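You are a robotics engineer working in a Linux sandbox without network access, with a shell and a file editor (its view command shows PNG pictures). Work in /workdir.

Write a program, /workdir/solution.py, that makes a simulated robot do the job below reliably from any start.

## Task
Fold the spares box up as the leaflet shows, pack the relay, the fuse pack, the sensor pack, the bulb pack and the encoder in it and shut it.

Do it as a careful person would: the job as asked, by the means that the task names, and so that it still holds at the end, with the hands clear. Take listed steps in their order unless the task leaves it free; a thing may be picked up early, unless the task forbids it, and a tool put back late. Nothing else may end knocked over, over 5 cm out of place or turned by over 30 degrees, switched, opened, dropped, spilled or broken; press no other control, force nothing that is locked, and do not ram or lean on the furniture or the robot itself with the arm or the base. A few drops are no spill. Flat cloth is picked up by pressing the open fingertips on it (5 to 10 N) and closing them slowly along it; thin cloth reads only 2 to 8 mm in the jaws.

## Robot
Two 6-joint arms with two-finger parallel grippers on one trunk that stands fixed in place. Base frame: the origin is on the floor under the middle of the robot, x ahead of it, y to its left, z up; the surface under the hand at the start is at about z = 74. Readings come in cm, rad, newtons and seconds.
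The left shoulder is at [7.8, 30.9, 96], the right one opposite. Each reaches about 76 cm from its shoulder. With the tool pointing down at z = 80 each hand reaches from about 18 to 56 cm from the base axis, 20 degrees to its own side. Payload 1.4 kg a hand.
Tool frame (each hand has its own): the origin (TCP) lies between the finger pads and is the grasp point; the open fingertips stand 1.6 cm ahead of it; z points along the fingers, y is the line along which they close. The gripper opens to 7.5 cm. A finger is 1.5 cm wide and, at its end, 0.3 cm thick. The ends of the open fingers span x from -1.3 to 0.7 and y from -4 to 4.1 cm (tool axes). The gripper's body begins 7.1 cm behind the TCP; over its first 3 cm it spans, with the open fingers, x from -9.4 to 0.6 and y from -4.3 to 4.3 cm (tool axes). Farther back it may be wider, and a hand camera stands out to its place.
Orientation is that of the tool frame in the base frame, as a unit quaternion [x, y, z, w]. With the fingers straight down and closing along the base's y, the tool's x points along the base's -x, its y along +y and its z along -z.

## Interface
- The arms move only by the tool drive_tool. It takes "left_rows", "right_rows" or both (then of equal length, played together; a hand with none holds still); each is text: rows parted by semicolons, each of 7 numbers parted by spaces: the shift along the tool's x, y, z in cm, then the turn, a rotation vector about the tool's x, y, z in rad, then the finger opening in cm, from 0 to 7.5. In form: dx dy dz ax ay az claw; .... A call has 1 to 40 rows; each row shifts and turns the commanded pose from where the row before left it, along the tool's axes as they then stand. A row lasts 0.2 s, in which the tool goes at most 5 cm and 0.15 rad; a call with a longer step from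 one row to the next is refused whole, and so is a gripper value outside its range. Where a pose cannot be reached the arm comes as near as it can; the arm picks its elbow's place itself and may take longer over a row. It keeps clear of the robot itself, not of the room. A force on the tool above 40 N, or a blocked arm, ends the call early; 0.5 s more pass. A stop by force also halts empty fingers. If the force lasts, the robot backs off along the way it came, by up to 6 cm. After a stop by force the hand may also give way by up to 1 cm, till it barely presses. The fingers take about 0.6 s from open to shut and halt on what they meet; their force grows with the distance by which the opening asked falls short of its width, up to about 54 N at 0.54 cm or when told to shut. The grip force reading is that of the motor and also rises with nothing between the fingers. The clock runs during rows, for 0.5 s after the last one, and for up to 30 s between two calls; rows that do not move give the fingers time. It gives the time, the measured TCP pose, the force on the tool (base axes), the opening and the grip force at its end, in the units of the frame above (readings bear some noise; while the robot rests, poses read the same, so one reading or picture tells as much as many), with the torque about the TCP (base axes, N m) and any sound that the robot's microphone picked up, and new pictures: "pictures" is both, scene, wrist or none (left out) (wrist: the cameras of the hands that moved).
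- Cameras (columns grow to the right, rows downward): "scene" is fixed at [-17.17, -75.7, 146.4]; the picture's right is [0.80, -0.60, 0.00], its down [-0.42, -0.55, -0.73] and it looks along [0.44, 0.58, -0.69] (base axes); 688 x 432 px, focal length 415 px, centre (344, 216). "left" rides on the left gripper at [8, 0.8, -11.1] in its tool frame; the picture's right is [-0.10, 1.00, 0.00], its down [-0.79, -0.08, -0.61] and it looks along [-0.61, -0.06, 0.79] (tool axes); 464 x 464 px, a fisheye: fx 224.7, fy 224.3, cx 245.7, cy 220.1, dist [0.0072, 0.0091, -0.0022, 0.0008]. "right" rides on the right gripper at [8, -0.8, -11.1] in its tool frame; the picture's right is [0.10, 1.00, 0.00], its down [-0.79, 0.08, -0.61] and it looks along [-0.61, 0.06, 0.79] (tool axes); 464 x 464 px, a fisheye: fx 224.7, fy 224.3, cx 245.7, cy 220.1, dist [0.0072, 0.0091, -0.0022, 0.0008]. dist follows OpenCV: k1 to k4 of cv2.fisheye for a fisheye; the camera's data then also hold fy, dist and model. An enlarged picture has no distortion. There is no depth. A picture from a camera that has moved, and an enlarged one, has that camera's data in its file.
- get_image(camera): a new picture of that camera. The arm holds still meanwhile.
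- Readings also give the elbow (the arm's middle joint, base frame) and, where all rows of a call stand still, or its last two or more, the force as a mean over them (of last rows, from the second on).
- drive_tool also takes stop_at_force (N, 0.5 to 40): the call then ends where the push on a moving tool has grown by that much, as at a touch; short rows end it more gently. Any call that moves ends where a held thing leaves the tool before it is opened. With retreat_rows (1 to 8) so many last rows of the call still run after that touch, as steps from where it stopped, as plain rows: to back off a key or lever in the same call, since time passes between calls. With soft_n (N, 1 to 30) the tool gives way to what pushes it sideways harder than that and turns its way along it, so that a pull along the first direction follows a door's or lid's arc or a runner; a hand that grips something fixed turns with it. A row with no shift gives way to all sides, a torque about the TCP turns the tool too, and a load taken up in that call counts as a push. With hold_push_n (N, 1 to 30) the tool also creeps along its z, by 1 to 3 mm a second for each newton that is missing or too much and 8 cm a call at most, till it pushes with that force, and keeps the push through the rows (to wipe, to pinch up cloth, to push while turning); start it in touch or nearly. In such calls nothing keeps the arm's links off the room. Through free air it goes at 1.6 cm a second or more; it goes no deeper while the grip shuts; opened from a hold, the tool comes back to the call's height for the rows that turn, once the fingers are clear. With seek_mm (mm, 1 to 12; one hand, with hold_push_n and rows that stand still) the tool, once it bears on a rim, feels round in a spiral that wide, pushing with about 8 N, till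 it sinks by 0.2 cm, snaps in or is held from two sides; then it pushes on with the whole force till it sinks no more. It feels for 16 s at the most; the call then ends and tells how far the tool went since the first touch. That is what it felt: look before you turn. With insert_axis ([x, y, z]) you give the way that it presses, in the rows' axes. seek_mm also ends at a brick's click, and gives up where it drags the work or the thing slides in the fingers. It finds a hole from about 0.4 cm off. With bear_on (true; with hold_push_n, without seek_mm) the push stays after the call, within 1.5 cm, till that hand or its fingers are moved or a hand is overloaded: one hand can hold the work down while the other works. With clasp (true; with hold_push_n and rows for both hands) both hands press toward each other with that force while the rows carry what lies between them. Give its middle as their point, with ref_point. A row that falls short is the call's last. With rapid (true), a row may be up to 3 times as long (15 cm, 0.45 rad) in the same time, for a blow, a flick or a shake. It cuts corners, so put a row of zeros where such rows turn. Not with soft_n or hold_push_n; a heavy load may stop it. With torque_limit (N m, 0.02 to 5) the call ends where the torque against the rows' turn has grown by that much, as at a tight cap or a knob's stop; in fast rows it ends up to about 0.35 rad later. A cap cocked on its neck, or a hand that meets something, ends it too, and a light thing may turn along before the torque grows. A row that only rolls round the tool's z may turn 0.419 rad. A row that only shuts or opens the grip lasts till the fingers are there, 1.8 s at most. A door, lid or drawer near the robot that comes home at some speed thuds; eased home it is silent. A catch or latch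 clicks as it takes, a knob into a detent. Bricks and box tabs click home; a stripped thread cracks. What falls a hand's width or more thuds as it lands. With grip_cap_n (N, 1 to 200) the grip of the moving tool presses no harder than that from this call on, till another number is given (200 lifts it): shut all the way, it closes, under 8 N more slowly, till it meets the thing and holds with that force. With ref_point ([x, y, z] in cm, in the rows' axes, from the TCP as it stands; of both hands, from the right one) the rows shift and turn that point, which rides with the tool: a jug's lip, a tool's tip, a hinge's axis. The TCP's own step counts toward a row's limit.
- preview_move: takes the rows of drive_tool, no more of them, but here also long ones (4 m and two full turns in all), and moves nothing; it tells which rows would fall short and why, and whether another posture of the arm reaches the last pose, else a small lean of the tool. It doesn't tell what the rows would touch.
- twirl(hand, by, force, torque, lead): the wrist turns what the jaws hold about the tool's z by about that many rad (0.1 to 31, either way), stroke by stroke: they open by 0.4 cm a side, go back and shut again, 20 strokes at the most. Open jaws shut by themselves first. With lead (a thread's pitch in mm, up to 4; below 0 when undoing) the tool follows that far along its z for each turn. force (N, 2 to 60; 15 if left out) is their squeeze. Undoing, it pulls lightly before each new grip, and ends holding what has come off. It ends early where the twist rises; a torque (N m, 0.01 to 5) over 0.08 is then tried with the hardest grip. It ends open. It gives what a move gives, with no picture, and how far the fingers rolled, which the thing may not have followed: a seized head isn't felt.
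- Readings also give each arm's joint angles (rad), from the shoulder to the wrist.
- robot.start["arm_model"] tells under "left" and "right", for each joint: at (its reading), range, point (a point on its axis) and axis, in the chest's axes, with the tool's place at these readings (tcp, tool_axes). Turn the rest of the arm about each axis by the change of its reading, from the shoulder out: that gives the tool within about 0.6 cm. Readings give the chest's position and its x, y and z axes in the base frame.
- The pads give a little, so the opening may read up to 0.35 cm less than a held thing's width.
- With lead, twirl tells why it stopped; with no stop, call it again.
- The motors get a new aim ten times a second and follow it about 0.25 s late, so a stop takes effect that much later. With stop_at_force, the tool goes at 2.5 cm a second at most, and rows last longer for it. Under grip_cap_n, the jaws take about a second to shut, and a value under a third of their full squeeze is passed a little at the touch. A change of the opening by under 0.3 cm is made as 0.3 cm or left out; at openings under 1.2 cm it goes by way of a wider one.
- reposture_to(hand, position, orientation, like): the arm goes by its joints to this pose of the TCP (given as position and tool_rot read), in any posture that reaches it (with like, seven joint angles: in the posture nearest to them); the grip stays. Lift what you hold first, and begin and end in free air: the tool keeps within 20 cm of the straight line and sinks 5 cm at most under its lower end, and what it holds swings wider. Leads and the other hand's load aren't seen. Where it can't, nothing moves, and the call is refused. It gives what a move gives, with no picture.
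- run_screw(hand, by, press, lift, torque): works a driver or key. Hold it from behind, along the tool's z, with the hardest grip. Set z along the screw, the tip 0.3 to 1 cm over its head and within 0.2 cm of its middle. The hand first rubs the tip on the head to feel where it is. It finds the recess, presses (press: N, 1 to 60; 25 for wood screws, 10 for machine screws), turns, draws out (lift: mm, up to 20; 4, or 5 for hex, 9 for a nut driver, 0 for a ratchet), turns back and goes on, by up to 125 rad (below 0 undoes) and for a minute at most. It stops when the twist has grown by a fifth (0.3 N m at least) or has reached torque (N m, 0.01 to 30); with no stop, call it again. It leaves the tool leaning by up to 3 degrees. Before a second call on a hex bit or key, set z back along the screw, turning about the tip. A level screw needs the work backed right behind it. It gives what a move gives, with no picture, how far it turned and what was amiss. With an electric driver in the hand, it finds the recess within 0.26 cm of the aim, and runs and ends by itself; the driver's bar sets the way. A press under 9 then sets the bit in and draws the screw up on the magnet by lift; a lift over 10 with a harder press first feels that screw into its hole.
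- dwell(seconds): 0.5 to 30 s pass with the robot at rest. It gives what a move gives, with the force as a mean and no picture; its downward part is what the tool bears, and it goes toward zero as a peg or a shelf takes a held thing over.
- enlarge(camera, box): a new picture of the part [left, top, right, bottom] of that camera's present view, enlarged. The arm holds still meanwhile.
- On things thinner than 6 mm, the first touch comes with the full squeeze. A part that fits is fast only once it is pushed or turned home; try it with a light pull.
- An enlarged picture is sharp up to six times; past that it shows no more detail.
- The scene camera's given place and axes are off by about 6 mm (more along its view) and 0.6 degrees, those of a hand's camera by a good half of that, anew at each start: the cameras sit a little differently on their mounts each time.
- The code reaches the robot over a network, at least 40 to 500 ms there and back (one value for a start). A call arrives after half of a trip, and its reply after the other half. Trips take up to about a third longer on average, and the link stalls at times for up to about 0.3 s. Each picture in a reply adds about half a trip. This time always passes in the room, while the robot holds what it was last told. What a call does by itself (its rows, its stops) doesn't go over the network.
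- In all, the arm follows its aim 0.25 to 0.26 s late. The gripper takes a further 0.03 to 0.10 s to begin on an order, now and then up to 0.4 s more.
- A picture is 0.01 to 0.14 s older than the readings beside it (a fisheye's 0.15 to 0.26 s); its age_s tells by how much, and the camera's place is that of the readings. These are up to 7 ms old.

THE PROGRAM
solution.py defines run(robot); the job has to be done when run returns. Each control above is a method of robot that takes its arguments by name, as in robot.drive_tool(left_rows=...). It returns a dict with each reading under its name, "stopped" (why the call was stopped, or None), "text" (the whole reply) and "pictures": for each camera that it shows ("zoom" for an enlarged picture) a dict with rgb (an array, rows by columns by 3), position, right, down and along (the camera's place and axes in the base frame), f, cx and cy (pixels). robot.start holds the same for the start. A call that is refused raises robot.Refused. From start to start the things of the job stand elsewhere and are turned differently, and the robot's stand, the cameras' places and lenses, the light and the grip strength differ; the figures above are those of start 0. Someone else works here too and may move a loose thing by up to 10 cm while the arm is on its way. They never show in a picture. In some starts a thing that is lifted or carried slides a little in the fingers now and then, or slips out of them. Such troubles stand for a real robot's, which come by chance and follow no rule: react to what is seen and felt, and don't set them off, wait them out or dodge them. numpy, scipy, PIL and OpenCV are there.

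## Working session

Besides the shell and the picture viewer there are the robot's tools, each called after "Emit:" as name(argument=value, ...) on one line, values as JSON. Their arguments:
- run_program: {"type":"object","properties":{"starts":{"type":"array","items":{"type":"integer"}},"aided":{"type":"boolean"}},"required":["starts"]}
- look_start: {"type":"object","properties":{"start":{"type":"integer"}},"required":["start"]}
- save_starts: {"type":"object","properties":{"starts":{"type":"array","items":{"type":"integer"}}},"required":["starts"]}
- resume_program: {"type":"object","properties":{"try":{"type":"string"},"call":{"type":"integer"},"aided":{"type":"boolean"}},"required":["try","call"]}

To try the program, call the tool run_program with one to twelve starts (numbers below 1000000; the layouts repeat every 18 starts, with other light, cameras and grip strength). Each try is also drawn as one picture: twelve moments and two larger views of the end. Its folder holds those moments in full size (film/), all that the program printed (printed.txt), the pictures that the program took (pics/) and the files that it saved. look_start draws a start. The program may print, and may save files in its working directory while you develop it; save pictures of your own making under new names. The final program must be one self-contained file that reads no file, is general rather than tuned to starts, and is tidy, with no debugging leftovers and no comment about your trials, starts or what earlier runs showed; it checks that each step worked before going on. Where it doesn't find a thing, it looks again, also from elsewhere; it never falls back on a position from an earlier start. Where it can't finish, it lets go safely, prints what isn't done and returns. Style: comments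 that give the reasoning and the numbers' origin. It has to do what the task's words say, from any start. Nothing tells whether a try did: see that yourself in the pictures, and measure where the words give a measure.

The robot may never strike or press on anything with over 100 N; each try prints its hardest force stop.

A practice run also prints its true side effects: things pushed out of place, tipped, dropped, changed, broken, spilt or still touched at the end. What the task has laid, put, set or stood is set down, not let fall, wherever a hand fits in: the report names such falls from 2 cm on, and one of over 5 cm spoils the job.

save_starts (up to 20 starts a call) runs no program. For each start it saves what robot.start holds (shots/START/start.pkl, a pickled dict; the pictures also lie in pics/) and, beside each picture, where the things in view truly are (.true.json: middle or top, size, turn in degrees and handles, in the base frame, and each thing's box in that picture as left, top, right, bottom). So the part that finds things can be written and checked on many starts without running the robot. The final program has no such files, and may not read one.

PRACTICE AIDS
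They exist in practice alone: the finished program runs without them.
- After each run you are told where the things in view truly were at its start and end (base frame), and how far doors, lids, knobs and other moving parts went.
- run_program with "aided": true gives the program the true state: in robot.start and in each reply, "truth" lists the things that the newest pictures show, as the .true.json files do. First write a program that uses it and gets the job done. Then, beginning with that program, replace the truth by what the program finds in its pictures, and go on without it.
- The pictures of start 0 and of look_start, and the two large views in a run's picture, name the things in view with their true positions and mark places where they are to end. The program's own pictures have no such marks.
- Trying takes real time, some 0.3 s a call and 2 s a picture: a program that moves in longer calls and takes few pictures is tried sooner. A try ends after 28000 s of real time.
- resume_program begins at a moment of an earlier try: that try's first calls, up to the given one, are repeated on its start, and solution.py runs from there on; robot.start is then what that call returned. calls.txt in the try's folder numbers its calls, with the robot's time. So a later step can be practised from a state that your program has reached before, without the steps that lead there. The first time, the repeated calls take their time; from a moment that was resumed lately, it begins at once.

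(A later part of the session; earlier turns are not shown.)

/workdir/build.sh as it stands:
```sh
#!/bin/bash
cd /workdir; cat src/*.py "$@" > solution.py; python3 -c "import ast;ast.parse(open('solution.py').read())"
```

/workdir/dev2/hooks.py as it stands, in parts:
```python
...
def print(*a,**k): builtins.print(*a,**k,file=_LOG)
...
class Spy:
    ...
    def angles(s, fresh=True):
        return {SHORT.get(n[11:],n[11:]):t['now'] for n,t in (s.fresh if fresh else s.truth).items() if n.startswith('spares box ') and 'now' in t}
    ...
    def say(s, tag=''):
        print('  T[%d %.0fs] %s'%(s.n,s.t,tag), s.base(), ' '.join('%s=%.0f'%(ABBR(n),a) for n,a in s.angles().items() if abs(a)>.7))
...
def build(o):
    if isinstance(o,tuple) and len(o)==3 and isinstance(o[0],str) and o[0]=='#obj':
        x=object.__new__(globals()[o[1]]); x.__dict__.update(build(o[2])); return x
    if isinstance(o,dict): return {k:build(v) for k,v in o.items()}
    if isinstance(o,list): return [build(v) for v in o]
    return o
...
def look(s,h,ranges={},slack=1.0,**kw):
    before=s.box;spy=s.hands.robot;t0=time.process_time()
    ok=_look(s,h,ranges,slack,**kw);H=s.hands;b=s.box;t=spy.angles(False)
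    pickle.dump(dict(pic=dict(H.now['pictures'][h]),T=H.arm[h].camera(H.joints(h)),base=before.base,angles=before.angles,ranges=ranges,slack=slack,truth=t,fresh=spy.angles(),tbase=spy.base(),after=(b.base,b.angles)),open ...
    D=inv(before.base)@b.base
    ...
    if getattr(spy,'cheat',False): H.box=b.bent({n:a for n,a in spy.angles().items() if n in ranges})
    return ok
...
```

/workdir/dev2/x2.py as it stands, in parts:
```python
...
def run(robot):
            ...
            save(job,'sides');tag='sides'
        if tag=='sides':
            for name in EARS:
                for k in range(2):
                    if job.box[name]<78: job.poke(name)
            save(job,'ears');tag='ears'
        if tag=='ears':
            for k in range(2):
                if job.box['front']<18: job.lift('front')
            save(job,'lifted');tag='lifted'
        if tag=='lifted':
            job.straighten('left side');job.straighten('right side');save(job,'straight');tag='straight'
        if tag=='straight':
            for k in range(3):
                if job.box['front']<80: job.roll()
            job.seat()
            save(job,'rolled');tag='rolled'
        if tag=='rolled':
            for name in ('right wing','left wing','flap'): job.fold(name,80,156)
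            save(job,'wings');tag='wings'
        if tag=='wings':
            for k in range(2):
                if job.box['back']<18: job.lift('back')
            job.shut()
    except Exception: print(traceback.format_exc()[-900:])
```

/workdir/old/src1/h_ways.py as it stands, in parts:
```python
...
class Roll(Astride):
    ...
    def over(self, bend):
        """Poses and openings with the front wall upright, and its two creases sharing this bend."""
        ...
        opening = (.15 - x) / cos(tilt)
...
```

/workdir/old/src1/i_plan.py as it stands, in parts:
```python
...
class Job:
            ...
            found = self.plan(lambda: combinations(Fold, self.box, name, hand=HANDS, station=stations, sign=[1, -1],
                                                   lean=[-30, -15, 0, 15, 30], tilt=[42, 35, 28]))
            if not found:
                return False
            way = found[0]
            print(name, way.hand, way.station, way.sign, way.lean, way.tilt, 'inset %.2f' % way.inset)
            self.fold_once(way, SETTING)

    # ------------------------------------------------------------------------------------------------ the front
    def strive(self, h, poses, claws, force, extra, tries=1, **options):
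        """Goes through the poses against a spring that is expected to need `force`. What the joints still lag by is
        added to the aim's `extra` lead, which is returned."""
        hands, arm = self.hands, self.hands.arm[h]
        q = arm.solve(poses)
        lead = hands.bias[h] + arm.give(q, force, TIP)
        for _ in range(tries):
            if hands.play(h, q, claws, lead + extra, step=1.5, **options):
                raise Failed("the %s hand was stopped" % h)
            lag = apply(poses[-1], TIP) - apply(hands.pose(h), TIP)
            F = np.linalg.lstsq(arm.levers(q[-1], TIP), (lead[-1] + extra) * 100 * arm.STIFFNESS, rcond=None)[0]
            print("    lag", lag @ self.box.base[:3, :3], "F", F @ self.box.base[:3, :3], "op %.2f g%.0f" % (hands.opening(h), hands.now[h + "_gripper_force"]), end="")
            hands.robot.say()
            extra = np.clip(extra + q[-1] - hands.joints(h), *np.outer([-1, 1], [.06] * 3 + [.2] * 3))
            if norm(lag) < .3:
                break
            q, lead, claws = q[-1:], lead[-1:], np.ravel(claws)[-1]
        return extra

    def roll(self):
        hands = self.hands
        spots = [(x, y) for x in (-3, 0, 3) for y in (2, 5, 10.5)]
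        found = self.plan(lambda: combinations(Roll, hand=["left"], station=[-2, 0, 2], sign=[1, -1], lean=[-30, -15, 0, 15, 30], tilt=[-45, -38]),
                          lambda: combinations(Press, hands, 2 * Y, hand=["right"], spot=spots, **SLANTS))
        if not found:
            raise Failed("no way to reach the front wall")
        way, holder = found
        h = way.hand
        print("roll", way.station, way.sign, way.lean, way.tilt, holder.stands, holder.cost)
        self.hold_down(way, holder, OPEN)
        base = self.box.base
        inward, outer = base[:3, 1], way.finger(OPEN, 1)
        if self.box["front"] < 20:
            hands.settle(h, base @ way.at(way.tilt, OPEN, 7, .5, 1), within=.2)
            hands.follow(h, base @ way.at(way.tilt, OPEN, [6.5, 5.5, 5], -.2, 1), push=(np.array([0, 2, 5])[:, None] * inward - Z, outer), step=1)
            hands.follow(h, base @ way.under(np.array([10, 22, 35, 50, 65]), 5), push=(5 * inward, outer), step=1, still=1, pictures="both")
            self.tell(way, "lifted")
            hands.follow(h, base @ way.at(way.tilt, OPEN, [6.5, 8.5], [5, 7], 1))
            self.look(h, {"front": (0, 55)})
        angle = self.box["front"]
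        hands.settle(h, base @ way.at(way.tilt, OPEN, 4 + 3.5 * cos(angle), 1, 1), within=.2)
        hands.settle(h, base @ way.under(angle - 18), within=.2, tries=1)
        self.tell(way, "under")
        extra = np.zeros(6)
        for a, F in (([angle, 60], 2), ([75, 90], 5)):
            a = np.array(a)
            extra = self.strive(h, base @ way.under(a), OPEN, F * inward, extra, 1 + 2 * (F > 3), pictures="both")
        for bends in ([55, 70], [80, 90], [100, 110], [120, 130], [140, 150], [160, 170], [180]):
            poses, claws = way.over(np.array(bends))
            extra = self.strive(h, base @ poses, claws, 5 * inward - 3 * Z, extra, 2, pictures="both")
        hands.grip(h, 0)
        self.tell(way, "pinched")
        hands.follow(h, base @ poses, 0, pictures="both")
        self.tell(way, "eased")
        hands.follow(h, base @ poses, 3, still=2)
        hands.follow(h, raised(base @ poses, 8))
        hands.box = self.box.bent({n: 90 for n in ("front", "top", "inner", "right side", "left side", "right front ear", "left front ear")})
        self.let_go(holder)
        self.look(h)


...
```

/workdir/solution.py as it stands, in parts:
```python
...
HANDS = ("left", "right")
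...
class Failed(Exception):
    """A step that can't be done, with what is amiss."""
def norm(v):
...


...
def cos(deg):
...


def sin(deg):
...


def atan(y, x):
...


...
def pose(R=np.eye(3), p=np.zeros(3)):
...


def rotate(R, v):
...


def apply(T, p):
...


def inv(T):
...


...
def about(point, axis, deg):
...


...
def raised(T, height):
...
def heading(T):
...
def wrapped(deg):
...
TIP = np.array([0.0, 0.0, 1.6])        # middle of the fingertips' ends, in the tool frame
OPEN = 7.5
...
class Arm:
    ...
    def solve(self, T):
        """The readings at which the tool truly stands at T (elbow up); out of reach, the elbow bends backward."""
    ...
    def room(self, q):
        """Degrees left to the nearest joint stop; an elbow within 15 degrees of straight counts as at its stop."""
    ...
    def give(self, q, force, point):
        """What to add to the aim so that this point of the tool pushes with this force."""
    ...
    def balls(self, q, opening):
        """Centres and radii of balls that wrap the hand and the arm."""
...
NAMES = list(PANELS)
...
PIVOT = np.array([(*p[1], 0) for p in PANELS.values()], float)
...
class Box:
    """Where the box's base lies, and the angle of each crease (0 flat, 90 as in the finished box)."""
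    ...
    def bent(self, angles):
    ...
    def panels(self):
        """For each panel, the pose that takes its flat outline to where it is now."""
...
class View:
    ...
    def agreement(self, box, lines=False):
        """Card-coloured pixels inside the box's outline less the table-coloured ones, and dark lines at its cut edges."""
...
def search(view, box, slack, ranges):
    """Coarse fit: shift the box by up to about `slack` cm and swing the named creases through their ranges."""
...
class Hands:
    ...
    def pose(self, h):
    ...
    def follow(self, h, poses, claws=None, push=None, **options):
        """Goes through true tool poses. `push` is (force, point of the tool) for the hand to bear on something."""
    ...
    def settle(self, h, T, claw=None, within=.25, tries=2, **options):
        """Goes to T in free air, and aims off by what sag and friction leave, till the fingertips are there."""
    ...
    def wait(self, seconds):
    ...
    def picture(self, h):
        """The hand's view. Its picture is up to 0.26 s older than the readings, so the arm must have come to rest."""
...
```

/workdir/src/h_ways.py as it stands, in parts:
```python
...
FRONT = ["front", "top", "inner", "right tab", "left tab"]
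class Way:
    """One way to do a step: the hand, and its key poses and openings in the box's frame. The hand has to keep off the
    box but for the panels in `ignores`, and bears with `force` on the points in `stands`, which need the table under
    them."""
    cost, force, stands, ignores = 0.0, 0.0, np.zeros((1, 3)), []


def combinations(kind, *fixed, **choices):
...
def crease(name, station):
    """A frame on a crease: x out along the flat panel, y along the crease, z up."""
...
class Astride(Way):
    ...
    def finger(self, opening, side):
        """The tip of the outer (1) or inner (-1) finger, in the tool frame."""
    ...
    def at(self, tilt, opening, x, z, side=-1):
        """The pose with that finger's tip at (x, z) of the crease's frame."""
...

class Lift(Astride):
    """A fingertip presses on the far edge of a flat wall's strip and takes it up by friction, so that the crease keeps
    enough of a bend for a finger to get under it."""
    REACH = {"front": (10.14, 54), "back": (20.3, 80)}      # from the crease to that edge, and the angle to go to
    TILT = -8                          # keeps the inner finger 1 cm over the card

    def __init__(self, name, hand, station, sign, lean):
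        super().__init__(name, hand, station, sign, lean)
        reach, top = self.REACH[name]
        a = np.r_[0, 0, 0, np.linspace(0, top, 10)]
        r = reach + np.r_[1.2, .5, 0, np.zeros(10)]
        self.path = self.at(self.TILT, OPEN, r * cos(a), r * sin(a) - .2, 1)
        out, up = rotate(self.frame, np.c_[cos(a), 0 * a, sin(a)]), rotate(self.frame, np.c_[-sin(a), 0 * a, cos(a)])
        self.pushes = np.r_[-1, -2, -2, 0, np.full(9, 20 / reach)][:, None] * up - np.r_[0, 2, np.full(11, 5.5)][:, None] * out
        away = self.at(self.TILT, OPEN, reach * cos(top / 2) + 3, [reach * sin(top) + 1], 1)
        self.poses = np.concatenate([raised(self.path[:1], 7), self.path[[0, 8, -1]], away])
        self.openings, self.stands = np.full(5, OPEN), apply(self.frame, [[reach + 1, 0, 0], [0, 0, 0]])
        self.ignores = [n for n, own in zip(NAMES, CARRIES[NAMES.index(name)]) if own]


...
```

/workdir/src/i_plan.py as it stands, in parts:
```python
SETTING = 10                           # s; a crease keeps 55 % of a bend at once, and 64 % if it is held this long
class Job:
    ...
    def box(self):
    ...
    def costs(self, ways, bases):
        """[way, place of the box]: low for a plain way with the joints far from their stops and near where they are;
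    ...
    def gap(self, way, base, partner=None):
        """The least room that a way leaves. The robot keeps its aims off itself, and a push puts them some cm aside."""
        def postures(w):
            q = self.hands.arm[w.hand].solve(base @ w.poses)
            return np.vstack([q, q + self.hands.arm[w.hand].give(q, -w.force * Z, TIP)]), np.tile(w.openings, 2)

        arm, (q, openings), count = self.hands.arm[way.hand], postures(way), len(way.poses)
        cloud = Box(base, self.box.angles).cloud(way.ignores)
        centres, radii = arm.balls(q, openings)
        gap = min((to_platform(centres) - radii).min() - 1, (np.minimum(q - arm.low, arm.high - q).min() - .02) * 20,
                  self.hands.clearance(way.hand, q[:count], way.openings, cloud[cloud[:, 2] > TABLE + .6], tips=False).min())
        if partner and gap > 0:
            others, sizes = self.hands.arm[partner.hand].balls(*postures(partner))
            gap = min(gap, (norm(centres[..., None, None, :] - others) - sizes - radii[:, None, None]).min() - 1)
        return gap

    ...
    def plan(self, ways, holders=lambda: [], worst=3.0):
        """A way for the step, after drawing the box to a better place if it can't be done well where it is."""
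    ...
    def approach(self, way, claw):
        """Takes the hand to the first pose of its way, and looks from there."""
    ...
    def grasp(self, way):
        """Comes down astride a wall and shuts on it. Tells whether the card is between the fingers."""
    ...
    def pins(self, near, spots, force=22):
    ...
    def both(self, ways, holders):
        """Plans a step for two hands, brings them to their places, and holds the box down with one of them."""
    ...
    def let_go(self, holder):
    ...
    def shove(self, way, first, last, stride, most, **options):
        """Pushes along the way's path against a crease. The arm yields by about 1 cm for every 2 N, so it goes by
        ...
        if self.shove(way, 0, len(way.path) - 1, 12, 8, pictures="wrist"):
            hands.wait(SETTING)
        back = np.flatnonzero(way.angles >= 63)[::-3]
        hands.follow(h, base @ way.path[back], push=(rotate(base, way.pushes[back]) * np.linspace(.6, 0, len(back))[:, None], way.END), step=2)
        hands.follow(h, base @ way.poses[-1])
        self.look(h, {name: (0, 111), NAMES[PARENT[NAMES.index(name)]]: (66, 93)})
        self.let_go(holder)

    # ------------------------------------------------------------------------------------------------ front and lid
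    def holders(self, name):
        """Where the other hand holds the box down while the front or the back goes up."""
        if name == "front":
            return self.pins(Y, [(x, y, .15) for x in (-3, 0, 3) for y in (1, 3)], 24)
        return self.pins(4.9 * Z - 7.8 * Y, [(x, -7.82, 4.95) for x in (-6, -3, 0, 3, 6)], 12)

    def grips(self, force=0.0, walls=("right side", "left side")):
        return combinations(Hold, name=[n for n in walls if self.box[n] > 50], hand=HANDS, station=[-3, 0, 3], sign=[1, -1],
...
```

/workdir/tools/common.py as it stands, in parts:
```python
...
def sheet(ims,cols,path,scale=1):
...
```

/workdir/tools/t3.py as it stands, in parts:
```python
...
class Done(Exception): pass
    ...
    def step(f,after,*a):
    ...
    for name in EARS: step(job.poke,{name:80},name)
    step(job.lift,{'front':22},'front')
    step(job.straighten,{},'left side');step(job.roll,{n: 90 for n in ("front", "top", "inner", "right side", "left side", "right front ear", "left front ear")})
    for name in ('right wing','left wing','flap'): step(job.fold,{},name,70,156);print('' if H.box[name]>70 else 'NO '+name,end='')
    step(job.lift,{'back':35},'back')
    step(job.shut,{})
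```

```bash
cd /workdir; python3 - <<'E'
p='src/h_ways.py';s=open(p).read()
a=s.index("class Lift(Astride):")
s=s[:a]+'''def bearing(deg):
    """Unit vectors in a crease's frame, at these angles up from the flat panel."""
    return np.stack([cos(deg), 0 * cos(deg), sin(deg)], -1)


def strip(wall, top, up, bend, out):
    """The point `out` cm along the panel beyond a wall and its top, with the wall at `up` and the rest bent by `bend`."""
    return wall * bearing(up) + top * bearing(up + bend / 2) + np.asarray(out)[..., None] * bearing(up + bend)


class Lift(Astride):
    """A fingertip presses on the far edge of the flat front strip and takes it up by friction, so that the crease keeps
    enough of a bend for a finger to get under it."""
    REACH, ANGLE = 10.14, 54
    TILT = -8                          # keeps the inner finger 1 cm over the card
    ignores = FRONT

    def __init__(self, hand, station, sign, lean):
        super().__init__("front", hand, station, sign, lean)
        a = np.r_[0, 0, 0, np.linspace(0, self.ANGLE, 10)]
        r = self.REACH + np.r_[1.2, .5, 0, np.zeros(10)]
        self.path = self.at(self.TILT, OPEN, r * cos(a), r * sin(a) - .2, 1)
        self.pushes = rotate(self.frame, np.r_[-1, -2, -2, 0, np.full(9, 2)][:, None] * bearing(a + 90) -
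                             np.r_[0, 2, np.full(11, 5.5)][:, None] * bearing(a))
        away = self.at(self.TILT, OPEN, self.REACH + 2, [self.REACH * sin(self.ANGLE) + 1], 1)
        self.poses = np.concatenate([raised(self.path[:1], 7), self.path[[0, 8, -1]], away])
        self.openings, self.stands = np.full(5, OPEN), apply(self.frame, [[self.REACH + 1, 0, 0], [0, 0, 0]])


class Roll(Astride):
    """A fingertip gets behind the lifted front strip, pushes it up till the wall stands, and bends the inner wall over
    and down. The other finger then meets it from outside the front wall."""
    WALL, TOP, INNER, LEVER = 4.79, .68, 4.67, 3.2
    ignores = FRONT

    def __init__(self, box, hand, station, sign, lean, tilt):
        super().__init__("front", hand, station, sign, lean)
        first = np.clip(box["top"] + box["inner"], 0, 150)
        edge = strip(self.WALL, self.TOP, box["front"], first, self.INNER)
        # Under a straight strip the tip begins 2 cm below the edge, which rides on the finger's back till the tip takes over.
        rise = np.arange(3.0, 90, 3)
        below = strip(self.WALL, self.TOP, rise, first, self.LEVER)[:, 2] - edge[2]
        rise = rise[(rise > box["front"] - 6) & (first + rise > 60) | (below > -2) & (first < 30)]
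        self.angles = bend = np.r_[first + 0 * rise, np.linspace(first, 180, int((180 - first) / 3) + 1)]
        up = np.r_[rise, np.full(len(bend) - len(rise), 90)]
        tips = strip(self.WALL, self.TOP, up, bend, self.LEVER) + .3 * bearing(up + np.minimum(bend, 120) - 90)
        tilts = np.maximum(np.interp(bend, [0, 60, 90, 160], [tilt, -42, -30, 0]) + up - 90, tilt)
        # The outer fingertip stays 1 cm below the front wall's top, and off the wall unless it is needed to push it up:
        # the robot stops whenever a grip is made and lost again.
        claws = np.maximum((np.where(up < 90, .15, 1) - (tips * bearing(up - 90)).sum(1)) / np.maximum(sin(up - tilts), .3),
                           ((tips * bearing(up)).sum(1) - 3.8) / np.maximum(-cos(up - tilts), .1))
        self.claws = np.clip(claws, 0, np.where(bend > 90, OPEN, np.clip((tips[:, 2] - 2.5) / sin(-tilt), 0, OPEN)))
        self.path, self.points = self.at(tilts, self.claws, tips[:, 0], tips[:, 2]), self.finger(self.claws, -1)
        self.ahead, self.bent = rotate(self.frame, bearing(up + bend + 90)), len(rise)
        inward, down = (np.interp(bend, [0, 15, 45, 90, 135, 180], f) for f in ([1.5, 3.5, 2.5, 0, -2, -4], [0, 0, 1, 5, 6, 3]))
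        self.pushes = rotate(self.frame, -np.c_[inward, 0 * bend, down])
        start = tips[0] + 1.5 * bearing(max(up[0] + first, 90) - 90)
        claw = min(self.claws[0] + 2.5 * (first > 60), OPEN)
        entry = self.at(tilts[0], claw, max(edge[0] + 2, start[0]), np.array([max(edge[2], start[2]) + 3, start[2]]))
        keys = np.r_[0, self.bent // 2, np.linspace(self.bent, len(bend) - 1, 5).astype(int)]
        self.poses, self.openings = np.concatenate([entry, self.path[keys]]), np.r_[claw, claw, self.claws[keys]]
        self.cost += (50 + tilt) / 20


class Raise(Hold):
    """A grip on the lid's flap or one of its wings, which swings the lid and the back wall up as one piece."""
    ANGLE = 50

    def __init__(self, box, name, hand, station, sign, lean):
        super().__init__(name, hand, station + 22 * (name != "flap"), sign, lean)
        hinge, now = (PIVOT[NAMES.index("back")], X), box.panels()[NAMES.index("lid")]
        self.path = about(*hinge, np.linspace(box["back"], self.ANGLE, 9)) @ self.poses[2]
        self.poses = np.concatenate([inv(box.base) @ now @ self.poses, self.path[[4, 8]]])
        self.openings, self.ignores = np.r_[self.openings, 0, 0], [name]
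        # The hand lets go where the crease will rest, and draws back along its fingers.
        self.release = about(*hinge, .6 * (self.ANGLE - 14)) @ pose(p=[0, 0, 0]) @ about(*hinge, -self.ANGLE) @ self.path[-1]
        self.pulls = rotate(about(*hinge, np.linspace(box["back"], self.ANGLE, 9)), [0, 1.5, 2])


class Shut(Astride):
    """The outer finger gets under the raised lid, pushes it up and bends it over the box. The inner finger comes down
    before the flap and holds it in while it passes the front wall, which it would else hit unless folded by 98 degrees."""
    WALL, LID = 4.84, 15.32
    ignores = NAMES

    def __init__(self, box, hand, station, sign, lean, tilt):
        super().__init__("back", hand, station, sign, lean)
        first = np.clip(box["lid"], 0, 54)
        rise = np.arange(np.clip(box["back"], 0, 84) - 3, 90, 3)
        self.angles = bend = np.r_[first + 0 * rise, np.arange(90, first, -1.5)[::-1]]
        up = np.r_[rise, np.full(len(bend) - len(rise), 90)]
        edge, slope = strip(self.WALL, 0, up, bend, self.LID), up + bend
        # The lid's edge rides on the finger's pad till the lid is the steeper of the two.
        tips = edge - np.interp(slope, [50, 90], [2.2, 4.8])[:, None] * bearing(np.maximum(slope, 90 + tilt)) + .2 * bearing(slope - 90)
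        # Between 62 and 78 degrees the inner fingertip holds the flap at 112 degrees, 2 cm from its crease.
        span = tips - edge - 2 * bearing(slope + 112) - .15 * bearing(slope + 22)
        tucks = np.interp(bend, [50, 60, 79, 85], [0, 1, 1, 0])
        tilts = np.where(up < 90, tilt, np.interp(bend, [0, 35, 50, 85], [tilt, -34, -20, -10]) * (1 - tucks) + tucks * atan(span[:, 2], span[:, 0]))
        self.claws = OPEN + np.interp(bend, [59, 66, 79, 82], [0, 1, 1, 0]) * (norm(span) - OPEN)
        self.path, self.points = self.at(tilts, self.claws, tips[:, 0], tips[:, 2], 1), self.finger(self.claws, 1)
        self.ahead, self.bent = rotate(self.frame, bearing(slope + 90)), len(rise)
        self.pushes = 2 * self.ahead
        entry = raised(self.path[:1], -.5) @ pose(p=[[0, 0, -9], [0, 0, -2]])
        keys = np.r_[0, self.bent // 2, self.bent, np.searchsorted(bend, [56, 66, 78, 90])]
        self.poses, self.openings = np.concatenate([entry, self.path[keys]]), np.r_[OPEN, OPEN, self.claws[keys]]
        self.cost += (50 + tilt) / 20
'''
s=s.replace("about(*hinge, .6 * (self.ANGLE - 14)) @ pose(p=[0, 0, 0]) @ about(*hinge, -self.ANGLE) @ self.path[-1]","about(*hinge, .6 * (self.ANGLE - 14) - self.ANGLE) @ self.path[-1]")
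open(p,'w').write(s)

p='src/i_plan.py';s=open(p).read()
a=s.index("    # ------------------------------------------------------------------------------------------------ front and lid")
s=s[:a]+'''    # ------------------------------------------------------------------------------------------------ the front
    def grips(self, force=0.0, walls=("right side", "left side")):
        return combinations(Hold, name=[n for n in walls if self.box[n] > 50], hand=HANDS, station=[-3, 0, 3], sign=[1, -1],
                            lean=[-25, 0, 25], force=[force])

    def straighten(self, name):
        """A crease's friction holds a wall anywhere within some 7 degrees; after a pinch it stands at the upper end."""
        found = self.plan(lambda: self.grips(walls=[name]))
        if found:
            self.approach(found[0], 5)
            self.grasp(found[0])
            self.let_go(found[0])
            self.look(found[0].hand, {name: (66, 93)}, 2)

    def lift(self):
        hands = self.hands
        way, holder = self.both(lambda: combinations(Lift, **ASTRIDE), lambda: self.pins(Y, [(x, y, .15) for x in (-3, 0, 3) for y in (1, 3)], 24))
        h, base = way.hand, self.box.base
        hands.settle(h, base @ raised(way.path[0], .8), within=.2)
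        if not hands.follow(h, base @ way.path, push=(rotate(base, way.pushes), way.finger(OPEN, 1)), step=1, pictures="wrist"):
            self.tell(way, "lifted")  # dbg
            hands.wait(4)
        hands.follow(h, base @ way.poses[[3, 4]], step=2)
        self.look(h, {"front": (0, 60), "top": (0, 30)})
        self.let_go(holder)

    def push_up(self, way):
        h, base, rise = way.hand, self.box.base, slice(0, way.bent + 1, 3)
        self.hands.settle(h, base @ way.poses[1], within=.3)
        self.hands.follow(h, base @ way.path[rise], way.claws[rise], (1.5 * rotate(base, way.ahead[rise]), TIP), step=1.5, pictures="both")
        self.tell(way, "up")  # dbg

    def roll(self):
        """The front ears stop the front wall at upright only if a side wall stands true, so the other hand grips one."""
        hands = self.hands
        way, holder = self.both(lambda: combinations(Roll, self.box, **ASTRIDE, tilt=[-50, -42, -34]), lambda: self.grips(18))
        h, base = way.hand, self.box.base
        self.push_up(way)
        reached = self.shove(way, way.bent, len(way.path) - 7, 7, 12, pictures="both")
        if reached and way.angles[reached] > 145:
            # The tabs meet the base 20 degrees early. Tilted outward, the inner pad draws the wall up and over; a light
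            # grip then slides to the wall's foot, and tilting back draws the tabs down into their slots.
            for tilt, height, down, grip in ((-8, 1.6, 0, 200), (-6, .8, 18, 10), (-6, .8, 14, 40), (10, .8, 14, 40), (0, .8, 0, 30)):
                hands.follow(h, base @ way.at(tilt, 0, -.34, height), 0, (3 * base[:3, 1] - down * Z, TIP), still=3, grip_cap_n=grip, pictures="wrist")
                self.tell(way, "squeeze %d %.1f %d %d" % (tilt, height, down, grip))  # dbg
        hands.follow(h, hands.pose(h), 5, still=3)
        hands.follow(h, raised(hands.pose(h), 10), grip_cap_n=200)
        view = hands.picture(h)
        self.tell(way, "free")  # dbg
        done = search(view, self.box.bent({n: 90 for n in FRONT[:3] + ["right side", "left side", "right front ear", "left front ear"]}), .5, {})
        sprung = search(view, self.box.bent({"front": 52, "top": 50, "inner": 40}), .5, {"inner": (-40, 90), "front": (20, 66)})
        print("   rolled? %.0f sprung %.0f" % (view.agreement(done, True), view.agreement(sprung, True)), sprung.angles[1:4])  # dbg
        hands.box = max(done, sprung, key=lambda box: view.agreement(box, True))
        self.let_go(holder)
        self.look(h)

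    def seat(self):
        """Presses on the rolled wall's top till its tabs are home."""
        hands = self.hands
        found = self.plan(lambda: combinations(Seat, hand=HANDS, station=[-4, 0, 4], sign=[1, -1], lean=[-20, 0, 20]))
        if not found:
            raise Failed("no way to press on the front wall")
        way = found[0]
        self.approach(way, 0)
        hands.settle(way.hand, self.box.base @ raised(way.poses[1], 1), within=.2)
        for force in (8, 16, 24):
            hands.follow(way.hand, [self.box.base @ raised(way.poses[1], -.3)] * 2, push=(-force * Z, TIP), step=1.2, pictures="wrist")
            self.tell(way, "seat %d" % force)  # dbg
        self.let_go(way)
        self.look(way.hand)

    # ------------------------------------------------------------------------------------------------ the lid
    def on_front(self):
        return self.pins(4.9 * Z - 7.8 * Y, [(x, -7.82, 4.95) for x in (-6, -3, 0, 3, 6)], 12)

    def raise_lid(self):
        hands = self.hands
        way, holder = self.both(lambda: combinations(Raise, self.box, name=["flap", "right wing", "left wing"], **ASTRIDE), self.on_front)
        h, base = way.hand, self.box.base
        if self.grasp(way):
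            hands.follow(h, base @ way.path, push=(rotate(base, way.pulls), TIP), step=1.5, pictures="both")
            hands.robot.say("raised")  # dbg
            hands.wait(SETTING / 2)
            hands.follow(h, base @ way.release, step=1.5)
        here = hands.pose(h)
        hands.follow(h, [here, here, here @ pose(p=-7 * Z)], [3, 5, 5], step=2)
        self.look(h, {"back": (0, 45), "lid": (0, 30)})
        self.let_go(holder)

    def shut(self):
        hands = self.hands
        way, holder = self.both(lambda: combinations(Shut, self.box, **ASTRIDE, tilt=[-50, -42, -34]), self.on_front)
        h, base = way.hand, self.box.base
        self.push_up(way)
        middle = np.searchsorted(way.angles, 40)
        self.shove(way, way.bent, middle, 14, 4, pictures="both")
        self.let_go(holder)
        hands.follow(holder.hand, raised(hands.pose(holder.hand), 5))
        self.shove(way, middle, len(way.path) - 1, 4, 8, pictures="both")
        hands.follow(h, base @ way.path[-1], None, (-12 * Z, way.points[-1]), still=3, pictures="both")
        self.tell(way, "pressed")  # dbg
        hands.wait(SETTING)
        hands.follow(h, raised(base @ way.path[-1], 8), pictures="both")
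        self.tell(way, "free")  # dbg
        hands.wait(10)
        hands.follow(h, raised(base @ way.path[-1], 12), pictures="both")
        self.tell(way, "later")  # dbg


SLIDES, CAP = 27, 12
ASTRIDE = dict(hand=HANDS, station=[-2, 0, 2], sign=[1, -1], lean=[-30, -15, 0, 15, 30])
'''
open(p,'w').write(s)
p='dev2/x2.py';s=open(p).read()
s=s.replace("job.lift('front')","job.lift()").replace("job.lift('back')","job.raise_lid()").replace("job.box['back']<18","job.box['back']<14")
open(p,'w').write(s)
p='tools/t3.py';s=open(p).read()
s=s.replace("step(job.lift,{'front':22},'front')","step(job.lift,{'front':22})").replace("step(job.lift,{'back':35},'back')","step(job.raise_lid,{'back':20})")
open(p,'w').write(s)
E
./build.sh dev2/hooks.py dev2/x2.py; cd tools; cat > t5.py <<'E'
from common import *
import os;os.chdir('/tmp')
exec(open('/workdir/solution.py').read());print=builtins.print
for st in (dict(back=20),dict(back=52,lid=50)):
    w=Shut(Box(np.eye(4)).bent(st),'left',0,1,0,-42);F=inv(w.frame);print(st,w.bent)
    P=F@np.concatenate([w.poses[:2],w.path]);C=np.r_[w.openings[:2],w.claws];A=np.r_[0,0,w.angles]
    for k in [0,1,*range(2,len(P),4),len(P)-1]:
        print('  ',k-2,A[k],apply(P[k],w.finger(C[k],-1))[::2],apply(P[k],w.finger(C[k],1))[::2],'%.0f'%atan(P[k][0,2],-P[k][2,2]),'%.1f'%C[k])
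c=pickle.load(open('/workdir/runs/041_start17/ck_421_wings.pkl','rb'));job=build(c[6]);H=job.hands
class Done(Exception): pass
def travel(*a,**k): raise Done
H.travel=travel
try: job.raise_lid()
except Done: pass
H.box=H.box.bent({'back':20})
try: job.shut()
except Done: pass
E
python3 t5.py
```

```text
{'back': 20} 25
   -2 0.0 [18.31 15.27] [23.89 10.26] -42 7.5
   -1 0.0 [13.63 10.07] [19.2   5.05] -42 7.5
   0 0.0 [12.29  9.09] [17.87  4.07] -42 7.5
   4 0.0 [10.68 12.98] [16.26  7.96] -42 7.5
   8 0.0 [ 8.3  16.46] [13.87 11.44] -42 7.5
   12 0.0 [ 5.28 19.09] [10.85 14.07] -42 7.5
   16 0.0 [ 1.79 20.33] [ 7.36 15.31] -42 7.5
   20 0.0 [-1.73 20.76] [ 3.84 15.74] -42 7.5
   24 0.0 [-5.1  20.44] [ 0.47 15.42] -42 7.5
   28 6.0 [-6.59 20.21] [-0.9  15.32] -41 7.5
   32 12.0 [-7.8  19.92] [-1.99 15.17] -39 7.5
   36 18.0 [-8.98 19.51] [-3.06 14.91] -38 7.5
   40 24.0 [-10.12  18.99] [-4.1  14.53] -37 7.5
   44 30.0 [-11.22  18.37] [-5.09 14.05] -35 7.5
   48 36.0 [-12.31  17.56] [-6.02 13.47] -33 7.5
   52 42.0 [-13.55  16.25] [-6.89 12.79] -27 7.5
   56 48.0 [-14.64  14.82] [-7.68 12.03] -22 7.5
   60 54.0 [-15.64  13.13] [-8.39 11.19] -15 7.5
   64 60.0 [-16.1   10.68] [-9.01 10.27] -3 7.1
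   68 66.0 [-14.22   9.08] [-9.53  9.3 ] 3 4.7
   72 72.0 [-14.58   7.57] [-9.94  8.28] 9 4.7
   76 78.0 [-14.79   6.03] [-10.25   7.22] 15 4.7
   80 84.0 [-17.91   6.81] [-10.44   6.14] -5 7.5
   84 90.0 [-17.91   6.34] [-10.52   5.04] -10 7.5
   84 90.0 [-17.91   6.34] [-10.52   5.04] -10 7.5
{'back': 52, 'lid': 50} 14
   -2 0.0 [ 2.18 25.28] [ 7.75 20.26] -42 7.5
   -1 0.0 [-2.51 20.08] [ 3.07 15.06] -42 7.5
   0 50.0 [-3.85 19.09] [ 1.73 14.07] -42 7.5
   4 50.0 [-6.81 19.14] [-1.24 14.13] -42 7.5
   8 50.0 [-9.72 18.58] [-4.15 13.56] -42 7.5
   12 50.0 [-12.45  17.42] [-6.88 12.4 ] -42 7.5
   16 54.0 [-15.64  13.13] [-8.39 11.19] -15 7.5
   20 60.0 [-16.1   10.68] [-9.01 10.27] -3 7.1
   24 66.0 [-14.22   9.08] [-9.53  9.3 ] 3 4.7
   28 72.0 [-14.58   7.57] [-9.94  8.28] 9 4.7
   32 78.0 [-14.79   6.03] [-10.25   7.22] 15 4.7
   36 84.0 [-17.91   6.81] [-10.44   6.14] -5 7.5
   40 90.0 [-17.91   6.34] [-10.52   5.04] -10 7.5
   40 90.0 [-17.91   6.34] [-10.52   5.04] -10 7.5
Raise left wing right cost 1.0 holder [ 0.   -7.82  4.95] 0.4Traceback (most recent call last):
  File "/workdir/tools/t5.py", line 16, in <module>
    try: job.shut()
         ~~~~~~~~^^
  File "<string>", line 1415, in shut
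  File "<string>", line 1206, in both
Failed: no way to get both hands to the back
```

```bash
cd /workdir; python3 - <<'E'
p='src/h_ways.py';s=open(p).read()
s=s.replace("""    cost, force, stands, ignores = 0.0, 0.0, np.zeros((1, 3)), []""","""    cost, force, stands, ignores = 0.0, 0.0, np.zeros((1, 3)), []
    helped = None                      # for how many of its poses the other hand holds the box, if not for all""")
s=s.replace("""    WALL, LID = 4.84, 15.32
    ignores = NAMES
""","""    WALL, LID = 4.84, 15.32
    ignores, helped = NAMES, 6
""").replace("np.searchsorted(bend, [56, 66, 78, 90])","np.searchsorted(bend, [40, 56, 66, 78, 90])")
open(p,'w').write(s)
p='src/i_plan.py';s=open(p).read()
s=s.replace('''        def postures(w):
            q = self.hands.arm[w.hand].solve(base @ w.poses)
            return np.vstack([q, q + self.hands.arm[w.hand].give(q, -w.force * Z, TIP)]), np.tile(w.openings, 2)
''','''        def postures(w, count=None):
            q = self.hands.arm[w.hand].solve(base @ w.poses[:count])
            return np.vstack([q, q + self.hands.arm[w.hand].give(q, -w.force * Z, TIP)]), np.tile(w.openings[:count], 2)
''').replace("balls(*postures(partner))","balls(*postures(partner, partner.helped))")
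open(p,'w').write(s)
E
./build.sh dev2/hooks.py dev2/x2.py; cd tools; cat > t5.py <<'E'
from common import *
import os;os.chdir('/tmp')
exec(open('/workdir/solution.py').read());print=builtins.print
c=pickle.load(open('/workdir/runs/041_start17/ck_421_wings.pkl','rb'));job=build(c[6]);H=job.hands
class Done(Exception): pass
def travel(*a,**k): raise Done
H.travel=travel
def draw(way,goal): print('  draw',way.name,way.hand,way.station,way.sign,way.lean,goal[:2,3]-H.box.base[:2,3],'%.0f'%wrapped(heading(goal)-heading(H.box.base)));H.box=Box(goal,H.box.angles)
job.draw=draw
H.box=H.box.bent({'back':20})
ways=combinations(Shut, job.box, **ASTRIDE, tilt=[-50, -42, -34])
C=job.costs(ways,job.box.base[None])[:,0]
for k in np.argsort(C)[:8]: w=ways[k];print(w.hand,w.station,w.sign,w.lean,'%.1f'%C[k],job.gap(w,job.box.base),H.arm[w.hand].room(H.arm[w.hand].solve(job.box.base@w.poses)))
try: job.shut()
except Done: pass
E
python3 t5.py
```

```text
right -2 -1 30 3.0 -2.3437732910203457 [ 8.93  5.95  7.41 24.59 40.39 55.24 52.05 35.55  7.06 54.21]
right -2 -1 30 3.2 -1.9894366236457883 [11.24  8.72 10.13 30.01 47.7  55.24 52.05 35.55  7.06 54.21]
right 0 -1 30 3.7 -3.8431475952396794 [ 9.12  4.93  6.12 27.38 45.42 52.97 51.79 35.33 11.89 51.8 ]
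left -2 1 -30 inf -110.22021065491985 [-314.61 -168.2  -157.05 -131.9   -91.91  -61.17  -43.74  -48.76  -65.12  -40.99]
left -2 1 -15 inf -48.71672757154365 [-165.08 -131.62 -123.01 -100.76  -65.56  -39.58  -38.49  -45.63  -53.81  -40.28]
left -2 1 -15 inf -42.60424347297601 [-147.57 -117.54 -109.99  -90.33  -57.52  -39.58  -38.49  -45.63  -53.81  -40.28]
left -2 1 -30 inf -53.476339186597656 [-178.72 -142.8  -133.51 -113.08  -78.66  -61.17  -43.74  -48.76  -65.12  -40.99]
left -2 1 -30 inf -74.8347360625503 [-213.24 -155.66 -145.42 -122.56  -85.4   -61.17  -43.74  -48.76  -65.12  -40.99]
  draw right side right 3 1 0 [-6. -2.] 16
Shut back right cost 0.0 holder [ 0.   -7.82  4.95] 0.6
```

```bash
cd /workdir; sed -i 's/combinations(Shut, self.box, \*\*ASTRIDE, tilt=\[-50, -42, -34\])/combinations(Shut, self.box, **ASTRIDE, tilt=[-42, -34, -26])/' src/i_plan.py; python3 - <<'E'
p='/workdir/src/h_ways.py';s=open(p).read()
s=s.replace("np.interp(bend, [0, 35, 50, 85], [tilt, -34, -20, -10])","np.interp(bend, [0, 35, 50, 85], [tilt, max(tilt, -34), -20, -10])")
open(p,'w').write(s)
E
./build.sh dev2/hooks.py dev2/x2.py
```

```text
(no output)
```

Emit:
resume_program(try="041_start17", call=421, aided=true)

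```text
start 17: the program ran to its end; ended at 1110 s after 62 calls; force stops 2, the hardest at 40 N; side effects: spares lid is still touched; spares flap is still touched; spares inner is still touched; picture: runs/042_start17/film.png
truly, at the start (base frame, cm): spares box middle [39.9, -12.5, 74.1], turned 154.0 degrees; relay middle [29.3, 21.8, 75.1], turned 90.0 degrees; spares box inside top [39.8, -12.7, 74.3], turned 154.0 degrees; fuse pack middle [22.9, 12.3, 74.9], turned 36.0 degrees; sensor pack middle [33.9, 12.2, 75.1], turned 84.0 degrees; bulb pack middle [66.1, 18.2, 75.0], turned -96.0 degrees; encoder middle [55.9, 17.6, 75.2], turned 4.0 degrees; spares box right side middle [29.0, -7.2, 74.1], turned to 0.0 degrees (shut 90.0, open 0.0); processor middle [41.1, 28.2, 76.0], turned -90.0 degrees; processor fan middle [30.1, 31.0, 74.7], turned -90.0 degrees; spares box right front ear middle [33.8, 2.4, 74.1], turned to -0.0 degrees (shut 90.0, open 0.0); spares box right back ear middle [24.4, -16.6, 74.1], turned to 0.0 degrees (shut 90.0, open 0.0); coin cell middle [47.1, 28.2, 76.0], turned -90.0 degrees; spares box front wall middle [44.5, -3.0, 74.1], turned to -0.0 degrees (shut 90.0, open 0.0); spares box back wall middle [35.2, -22.0, 74.1], turned to -0.0 degrees (shut 90.0, open 0.0); spares box wall top middle [45.7, -0.6, 74.1], turned to -0.0 degrees (shut 90.0, open 0.0)
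truly, at the end (base frame, cm): spares box middle [35.8, -4.4, 75.5], turned 172.0 degrees; relay middle [29.3, 21.8, 75.1], turned 90.0 degrees; spares box inside top [35.7, -4.6, 75.6], turned 172.0 degrees; fuse pack middle [20.0, 13.5, 74.9], turned 39.0 degrees; sensor pack middle [22.2, 11.4, 75.1], turned 39.0 degrees; bulb pack middle [66.1, 18.2, 75.0], turned -96.0 degrees; encoder middle [55.9, 17.6, 75.2], turned 4.0 degrees; spares box lid middle [35.6, -5.9, 80.1], turned to 92.7 degrees (shut 90.0, open 0.0); spares box lid flap middle [36.6, 1.6, 79.4], turned to 98.2 degrees (shut 90.0, open 0.0); spares box wall top middle [36.7, 2.5, 81.5], turned to 90.1 degrees (shut 90.0, open 0.0); spares box inner wall middle [36.7, 2.5, 79.1], turned to 89.0 degrees (shut 90.0, open 0.0); spares box front wall middle [36.8, 3.2, 79.2], turned to 89.4 degrees (shut 90.0, open 0.0); spares box right front ear middle [30.1, 3.8, 79.1], turned to 89.6 degrees (shut 90.0, open 0.0); spares box right lid wing middle [26.5, -4.1, 78.3], turned to 87.9 degrees (shut 90.0, open 0.0); spares box right side middle [26.2, -3.5, 77.9], turned to 90.5 degrees (shut 90.0, open 0.0); spares box left front ear middle [43.5, 1.9, 79.2], turned to 89.6 degrees (shut 90.0, open 0.0)
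truly, parts that move: spares box right side turns from 90 (shut) to 0 (open) degrees: 0 at the start, 0 to 91.2 on the way, 90.5 at the end; spares box right front ear turns from 90 (shut) to 0 (open) degrees: -0 at the start, -0 to 106.3 on the way, 89.6 at the end; spares box right back ear turns from 90 (shut) to 0 (open) degrees: 0 at the start, 0 to 100.1 on the way, 99.5 at the end; spares box front wall turns from 90 (shut) to 0 (open) degrees: -0 at the start, -0 to 91.2 on the way, 89.4 at the end; spares box back wall turns from 90 (shut) to 0 (open) degrees: -0 at the start, -0.2 to 13.5 on the way, 13.5 at the end; spares box wall top turns from 90 (shut) to 0 (open) degrees: -0 at the start, -0 to 97.8 on the way, 90.1 at the end; spares box inner wall turns from 90 (shut) to 0 (open) degrees: 0.8 at the start, 0.8 to 107.9 on the way, 89 at the end; spares box left back ear turns from 90 (shut) to 0 (open) degrees: 87.9 at the start, 87.5 to 87.9 on the way, 87.5 at the end
```

```bash
cd /workdir; cat > tools/m.sh <<'E'
#!/bin/bash
# m.sh RUN [from-pattern] [names to drop]
sed -n "/${2:-.}/,\$p" /workdir/runs/$1/log.txt | sed -E "s/ at \[[^)]*\)//; s/\([0-9., -]*\)//; s/(${3:-zzz})=[-0-9/?]*//g; s/; the commanded pose.*//; s/ \(the readings are.*//; s/stopped in //; s/cpu0\.[0-9]//; s/ +/ /g" | grep -v SOUND | cut -c1-220
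E
chmod +x tools/m.sh; tools/m.sh 042_start17 . '[RL](fe|side)|front|top|inner'
```

```text
restored /workdir/runs/041_start17/ck_421_wings.pkl 0.000
Raise left wing right cost 1.0 holder [ 0. -7.82 4.95] 0.4
 look[427 974s] r ok d [-0.17 -0.17 -0.05] -0.1 flap=85/85? Rbe=99/100? Rwing=86/86? Lbe=85/88? Lwing=86/85 
 T[432 984s] raised Lwing=90 lid=13 Lbe=88 flap=85 
 look[436 994s] r ok d [-0.39 0.23 0.08] -0.3 back=5/-0? lid=7/-1 flap=86/85 Rbe=99/100? Rwing=87/86? Lbe=85/88? Lwing=86/85 cpu1.2
Raise left wing right cost 1.0 holder [ 0. -7.82 4.95] 0.0
 look[442 1005s] r ok d [ 0.07 -0.18 -0.02] 0.0 back=8/10? lid=0/-1 flap=85/85 Rbe=99/100? Rwing=87/86? Lbe=85/88? Lwing=85/85 
 T[446 1013s] raised Lwing=89 lid=11 Lbe=88 flap=85 
 look[450 1024s] r ok d [-0.02 0.24 -0.02] 0.3 back=11/10? lid=2/-1 flap=87/85 Rbe=99/100? Rwing=87/86? Lbe=85/88? Lwing=86/85 cpu1.0
draw right side right 3 1 0 [34.52 -5.38] 174
 look[454 1039s] r ok d [ 0.22 -0.26 -0.09] 0.1 back=12/13 lid=-1/-1? flap=87/85? Rbe=99/100 Rwing=87/86 Lbe=87/88 Lwing=86/85? 
 look[462 1050s] r ok d [0.17 0.27 0.01] -0.5 back=13/14 lid=-1/-1? flap=87/85? Rbe=99/100 Rwing=87/86 Lbe=87/88 Lwing=86/85? 
Shut back right cost 0.4 holder [ 0. -7.82 4.95] 0.4
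 look[468 1066s] r ok d [ 0.18 0.03 -0.11] -0.1 back=13/14? lid=-1/-1 flap=86/85 Rbe=99/100? Rwing=86/86? Lbe=87/88? Lwing=86/85? 
 up: in [-5.81 -0.42 20.35] out [-0.47 -0.5 15.39] tilt -42.9 op 7.29 g0 F [-2 -2 -1] T[471 1074s] flap=85 lid=10 Rwing=86 
 goal 22 at 22 lag -0.1 off [ 0.67 -0.03 -0.26] fw -0.2 op 7.3 g0 T[472 1076s] flap=85 lid=21 Rwing=86 
 goal 40 at 40 lag -0.1 off [ 0.61 0.09 -0.34] fw -0.3 op 7.3 g0 T[473 1078s] flap=85 lid=40 Rwing=86 
 goal 46 at 46 lag -0.3 off [ 0.28 -0.44 -0.05] fw -0.4 op 7.3 g0 T[476 1082s] flap=85 lid=37 Rwing=86 Rbe=100
 goal 52 at 52 lag -0.3 off [ 0.26 -0.46 -0.05] fw -0.8 op 7.3 g0 T[477 1083s] flap=86 lid=44 Rwing=88 Rbe=100
 [478] right hand out of reach, approached as far as the arm can: row 2 (row 2: the arm would meet the other arm; short by 0.5 cm and 0.035 rad)
 pressed: in [-15.93 -0.35 6.69] out [-8.49 -0.36 6.03] tilt -5.1 op 7.47 g12 F [-1 -2 19] T[479 1087s] lid=92 flap=98 Rwing=88 
 [481] right hand out of reach, approached as far as the arm can: row 1 (row 1: the arm would meet the other arm; short by 3.3 cm and 0.017 rad)
 free: in [-15.8 -0.41 6.56] out [-8.35 -0.43 5.94] tilt -4.8 op 7.47 g12 F [-1 -3 18] T[481 1098s] lid=93 flap=98 Rwing=88 
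 [483] right hand out of reach, approached as far as the arm can: row 1 (row 1: the arm would meet the other arm; short by 3.9 cm and 0.035 rad)
 later: in [-15.75 -0.55 6.51] out [-8.3 -0.54 5.93] tilt -4.5 op 7.47 g12 F [-2 -2 16] T[483 1110s] lid=93 flap=98 Rwing=88 
```

```bash
cd /workdir/tools; ls ../runs/042_start17/pics | grep png | tr '\n' ' '; python3 - <<'E'
from common import *
fs=sorted(glob.glob('/workdir/runs/042_start17/pics/*scene.png'))
sheet([cv2.imread(f)[40:330,150:520,::-1] for f in fs][1:],3,'/workdir/pics/a.png',1.25);print(fs)
E
```

```text
478_right.png 484_right.png 489_right.png 489_scene.png 493_right.png 499_right.png 503_right.png 503_scene.png 507_right.png 511_right.png 519_right.png 525_right.png 529_right.png 529_scene.png 530_right.png 530_scene.png 531_right.png 531_scene.png 534_right.png 534_scene.png 535_right.png 535_scene.png 536_right.png 536_scene.png 537_right.png 537_scene.png 539_right.png 539_scene.png 541_right.png 541_scene.png ['/workdir/runs/042_start17/pics/489_scene.png', '/workdir/runs/042_start17/pics/503_scene.png', '/workdir/runs/042_start17/pics/529_scene.png', '/workdir/runs/042_start17/pics/530_scene.png', '/workdir/runs/042_start17/pics/531_scene.png', '/workdir/runs/042_start17/pics/534_scene.png', '/workdir/runs/042_start17/pics/535_scene.png', '/workdir/runs/042_start17/pics/536_scene.png', '/workdir/runs/042_start17/pics/537_scene.png', '/workdir/runs/042_start17/pics/539_scene.png', '/workdir/runs/042_start17/pics/541_scene.png']
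```

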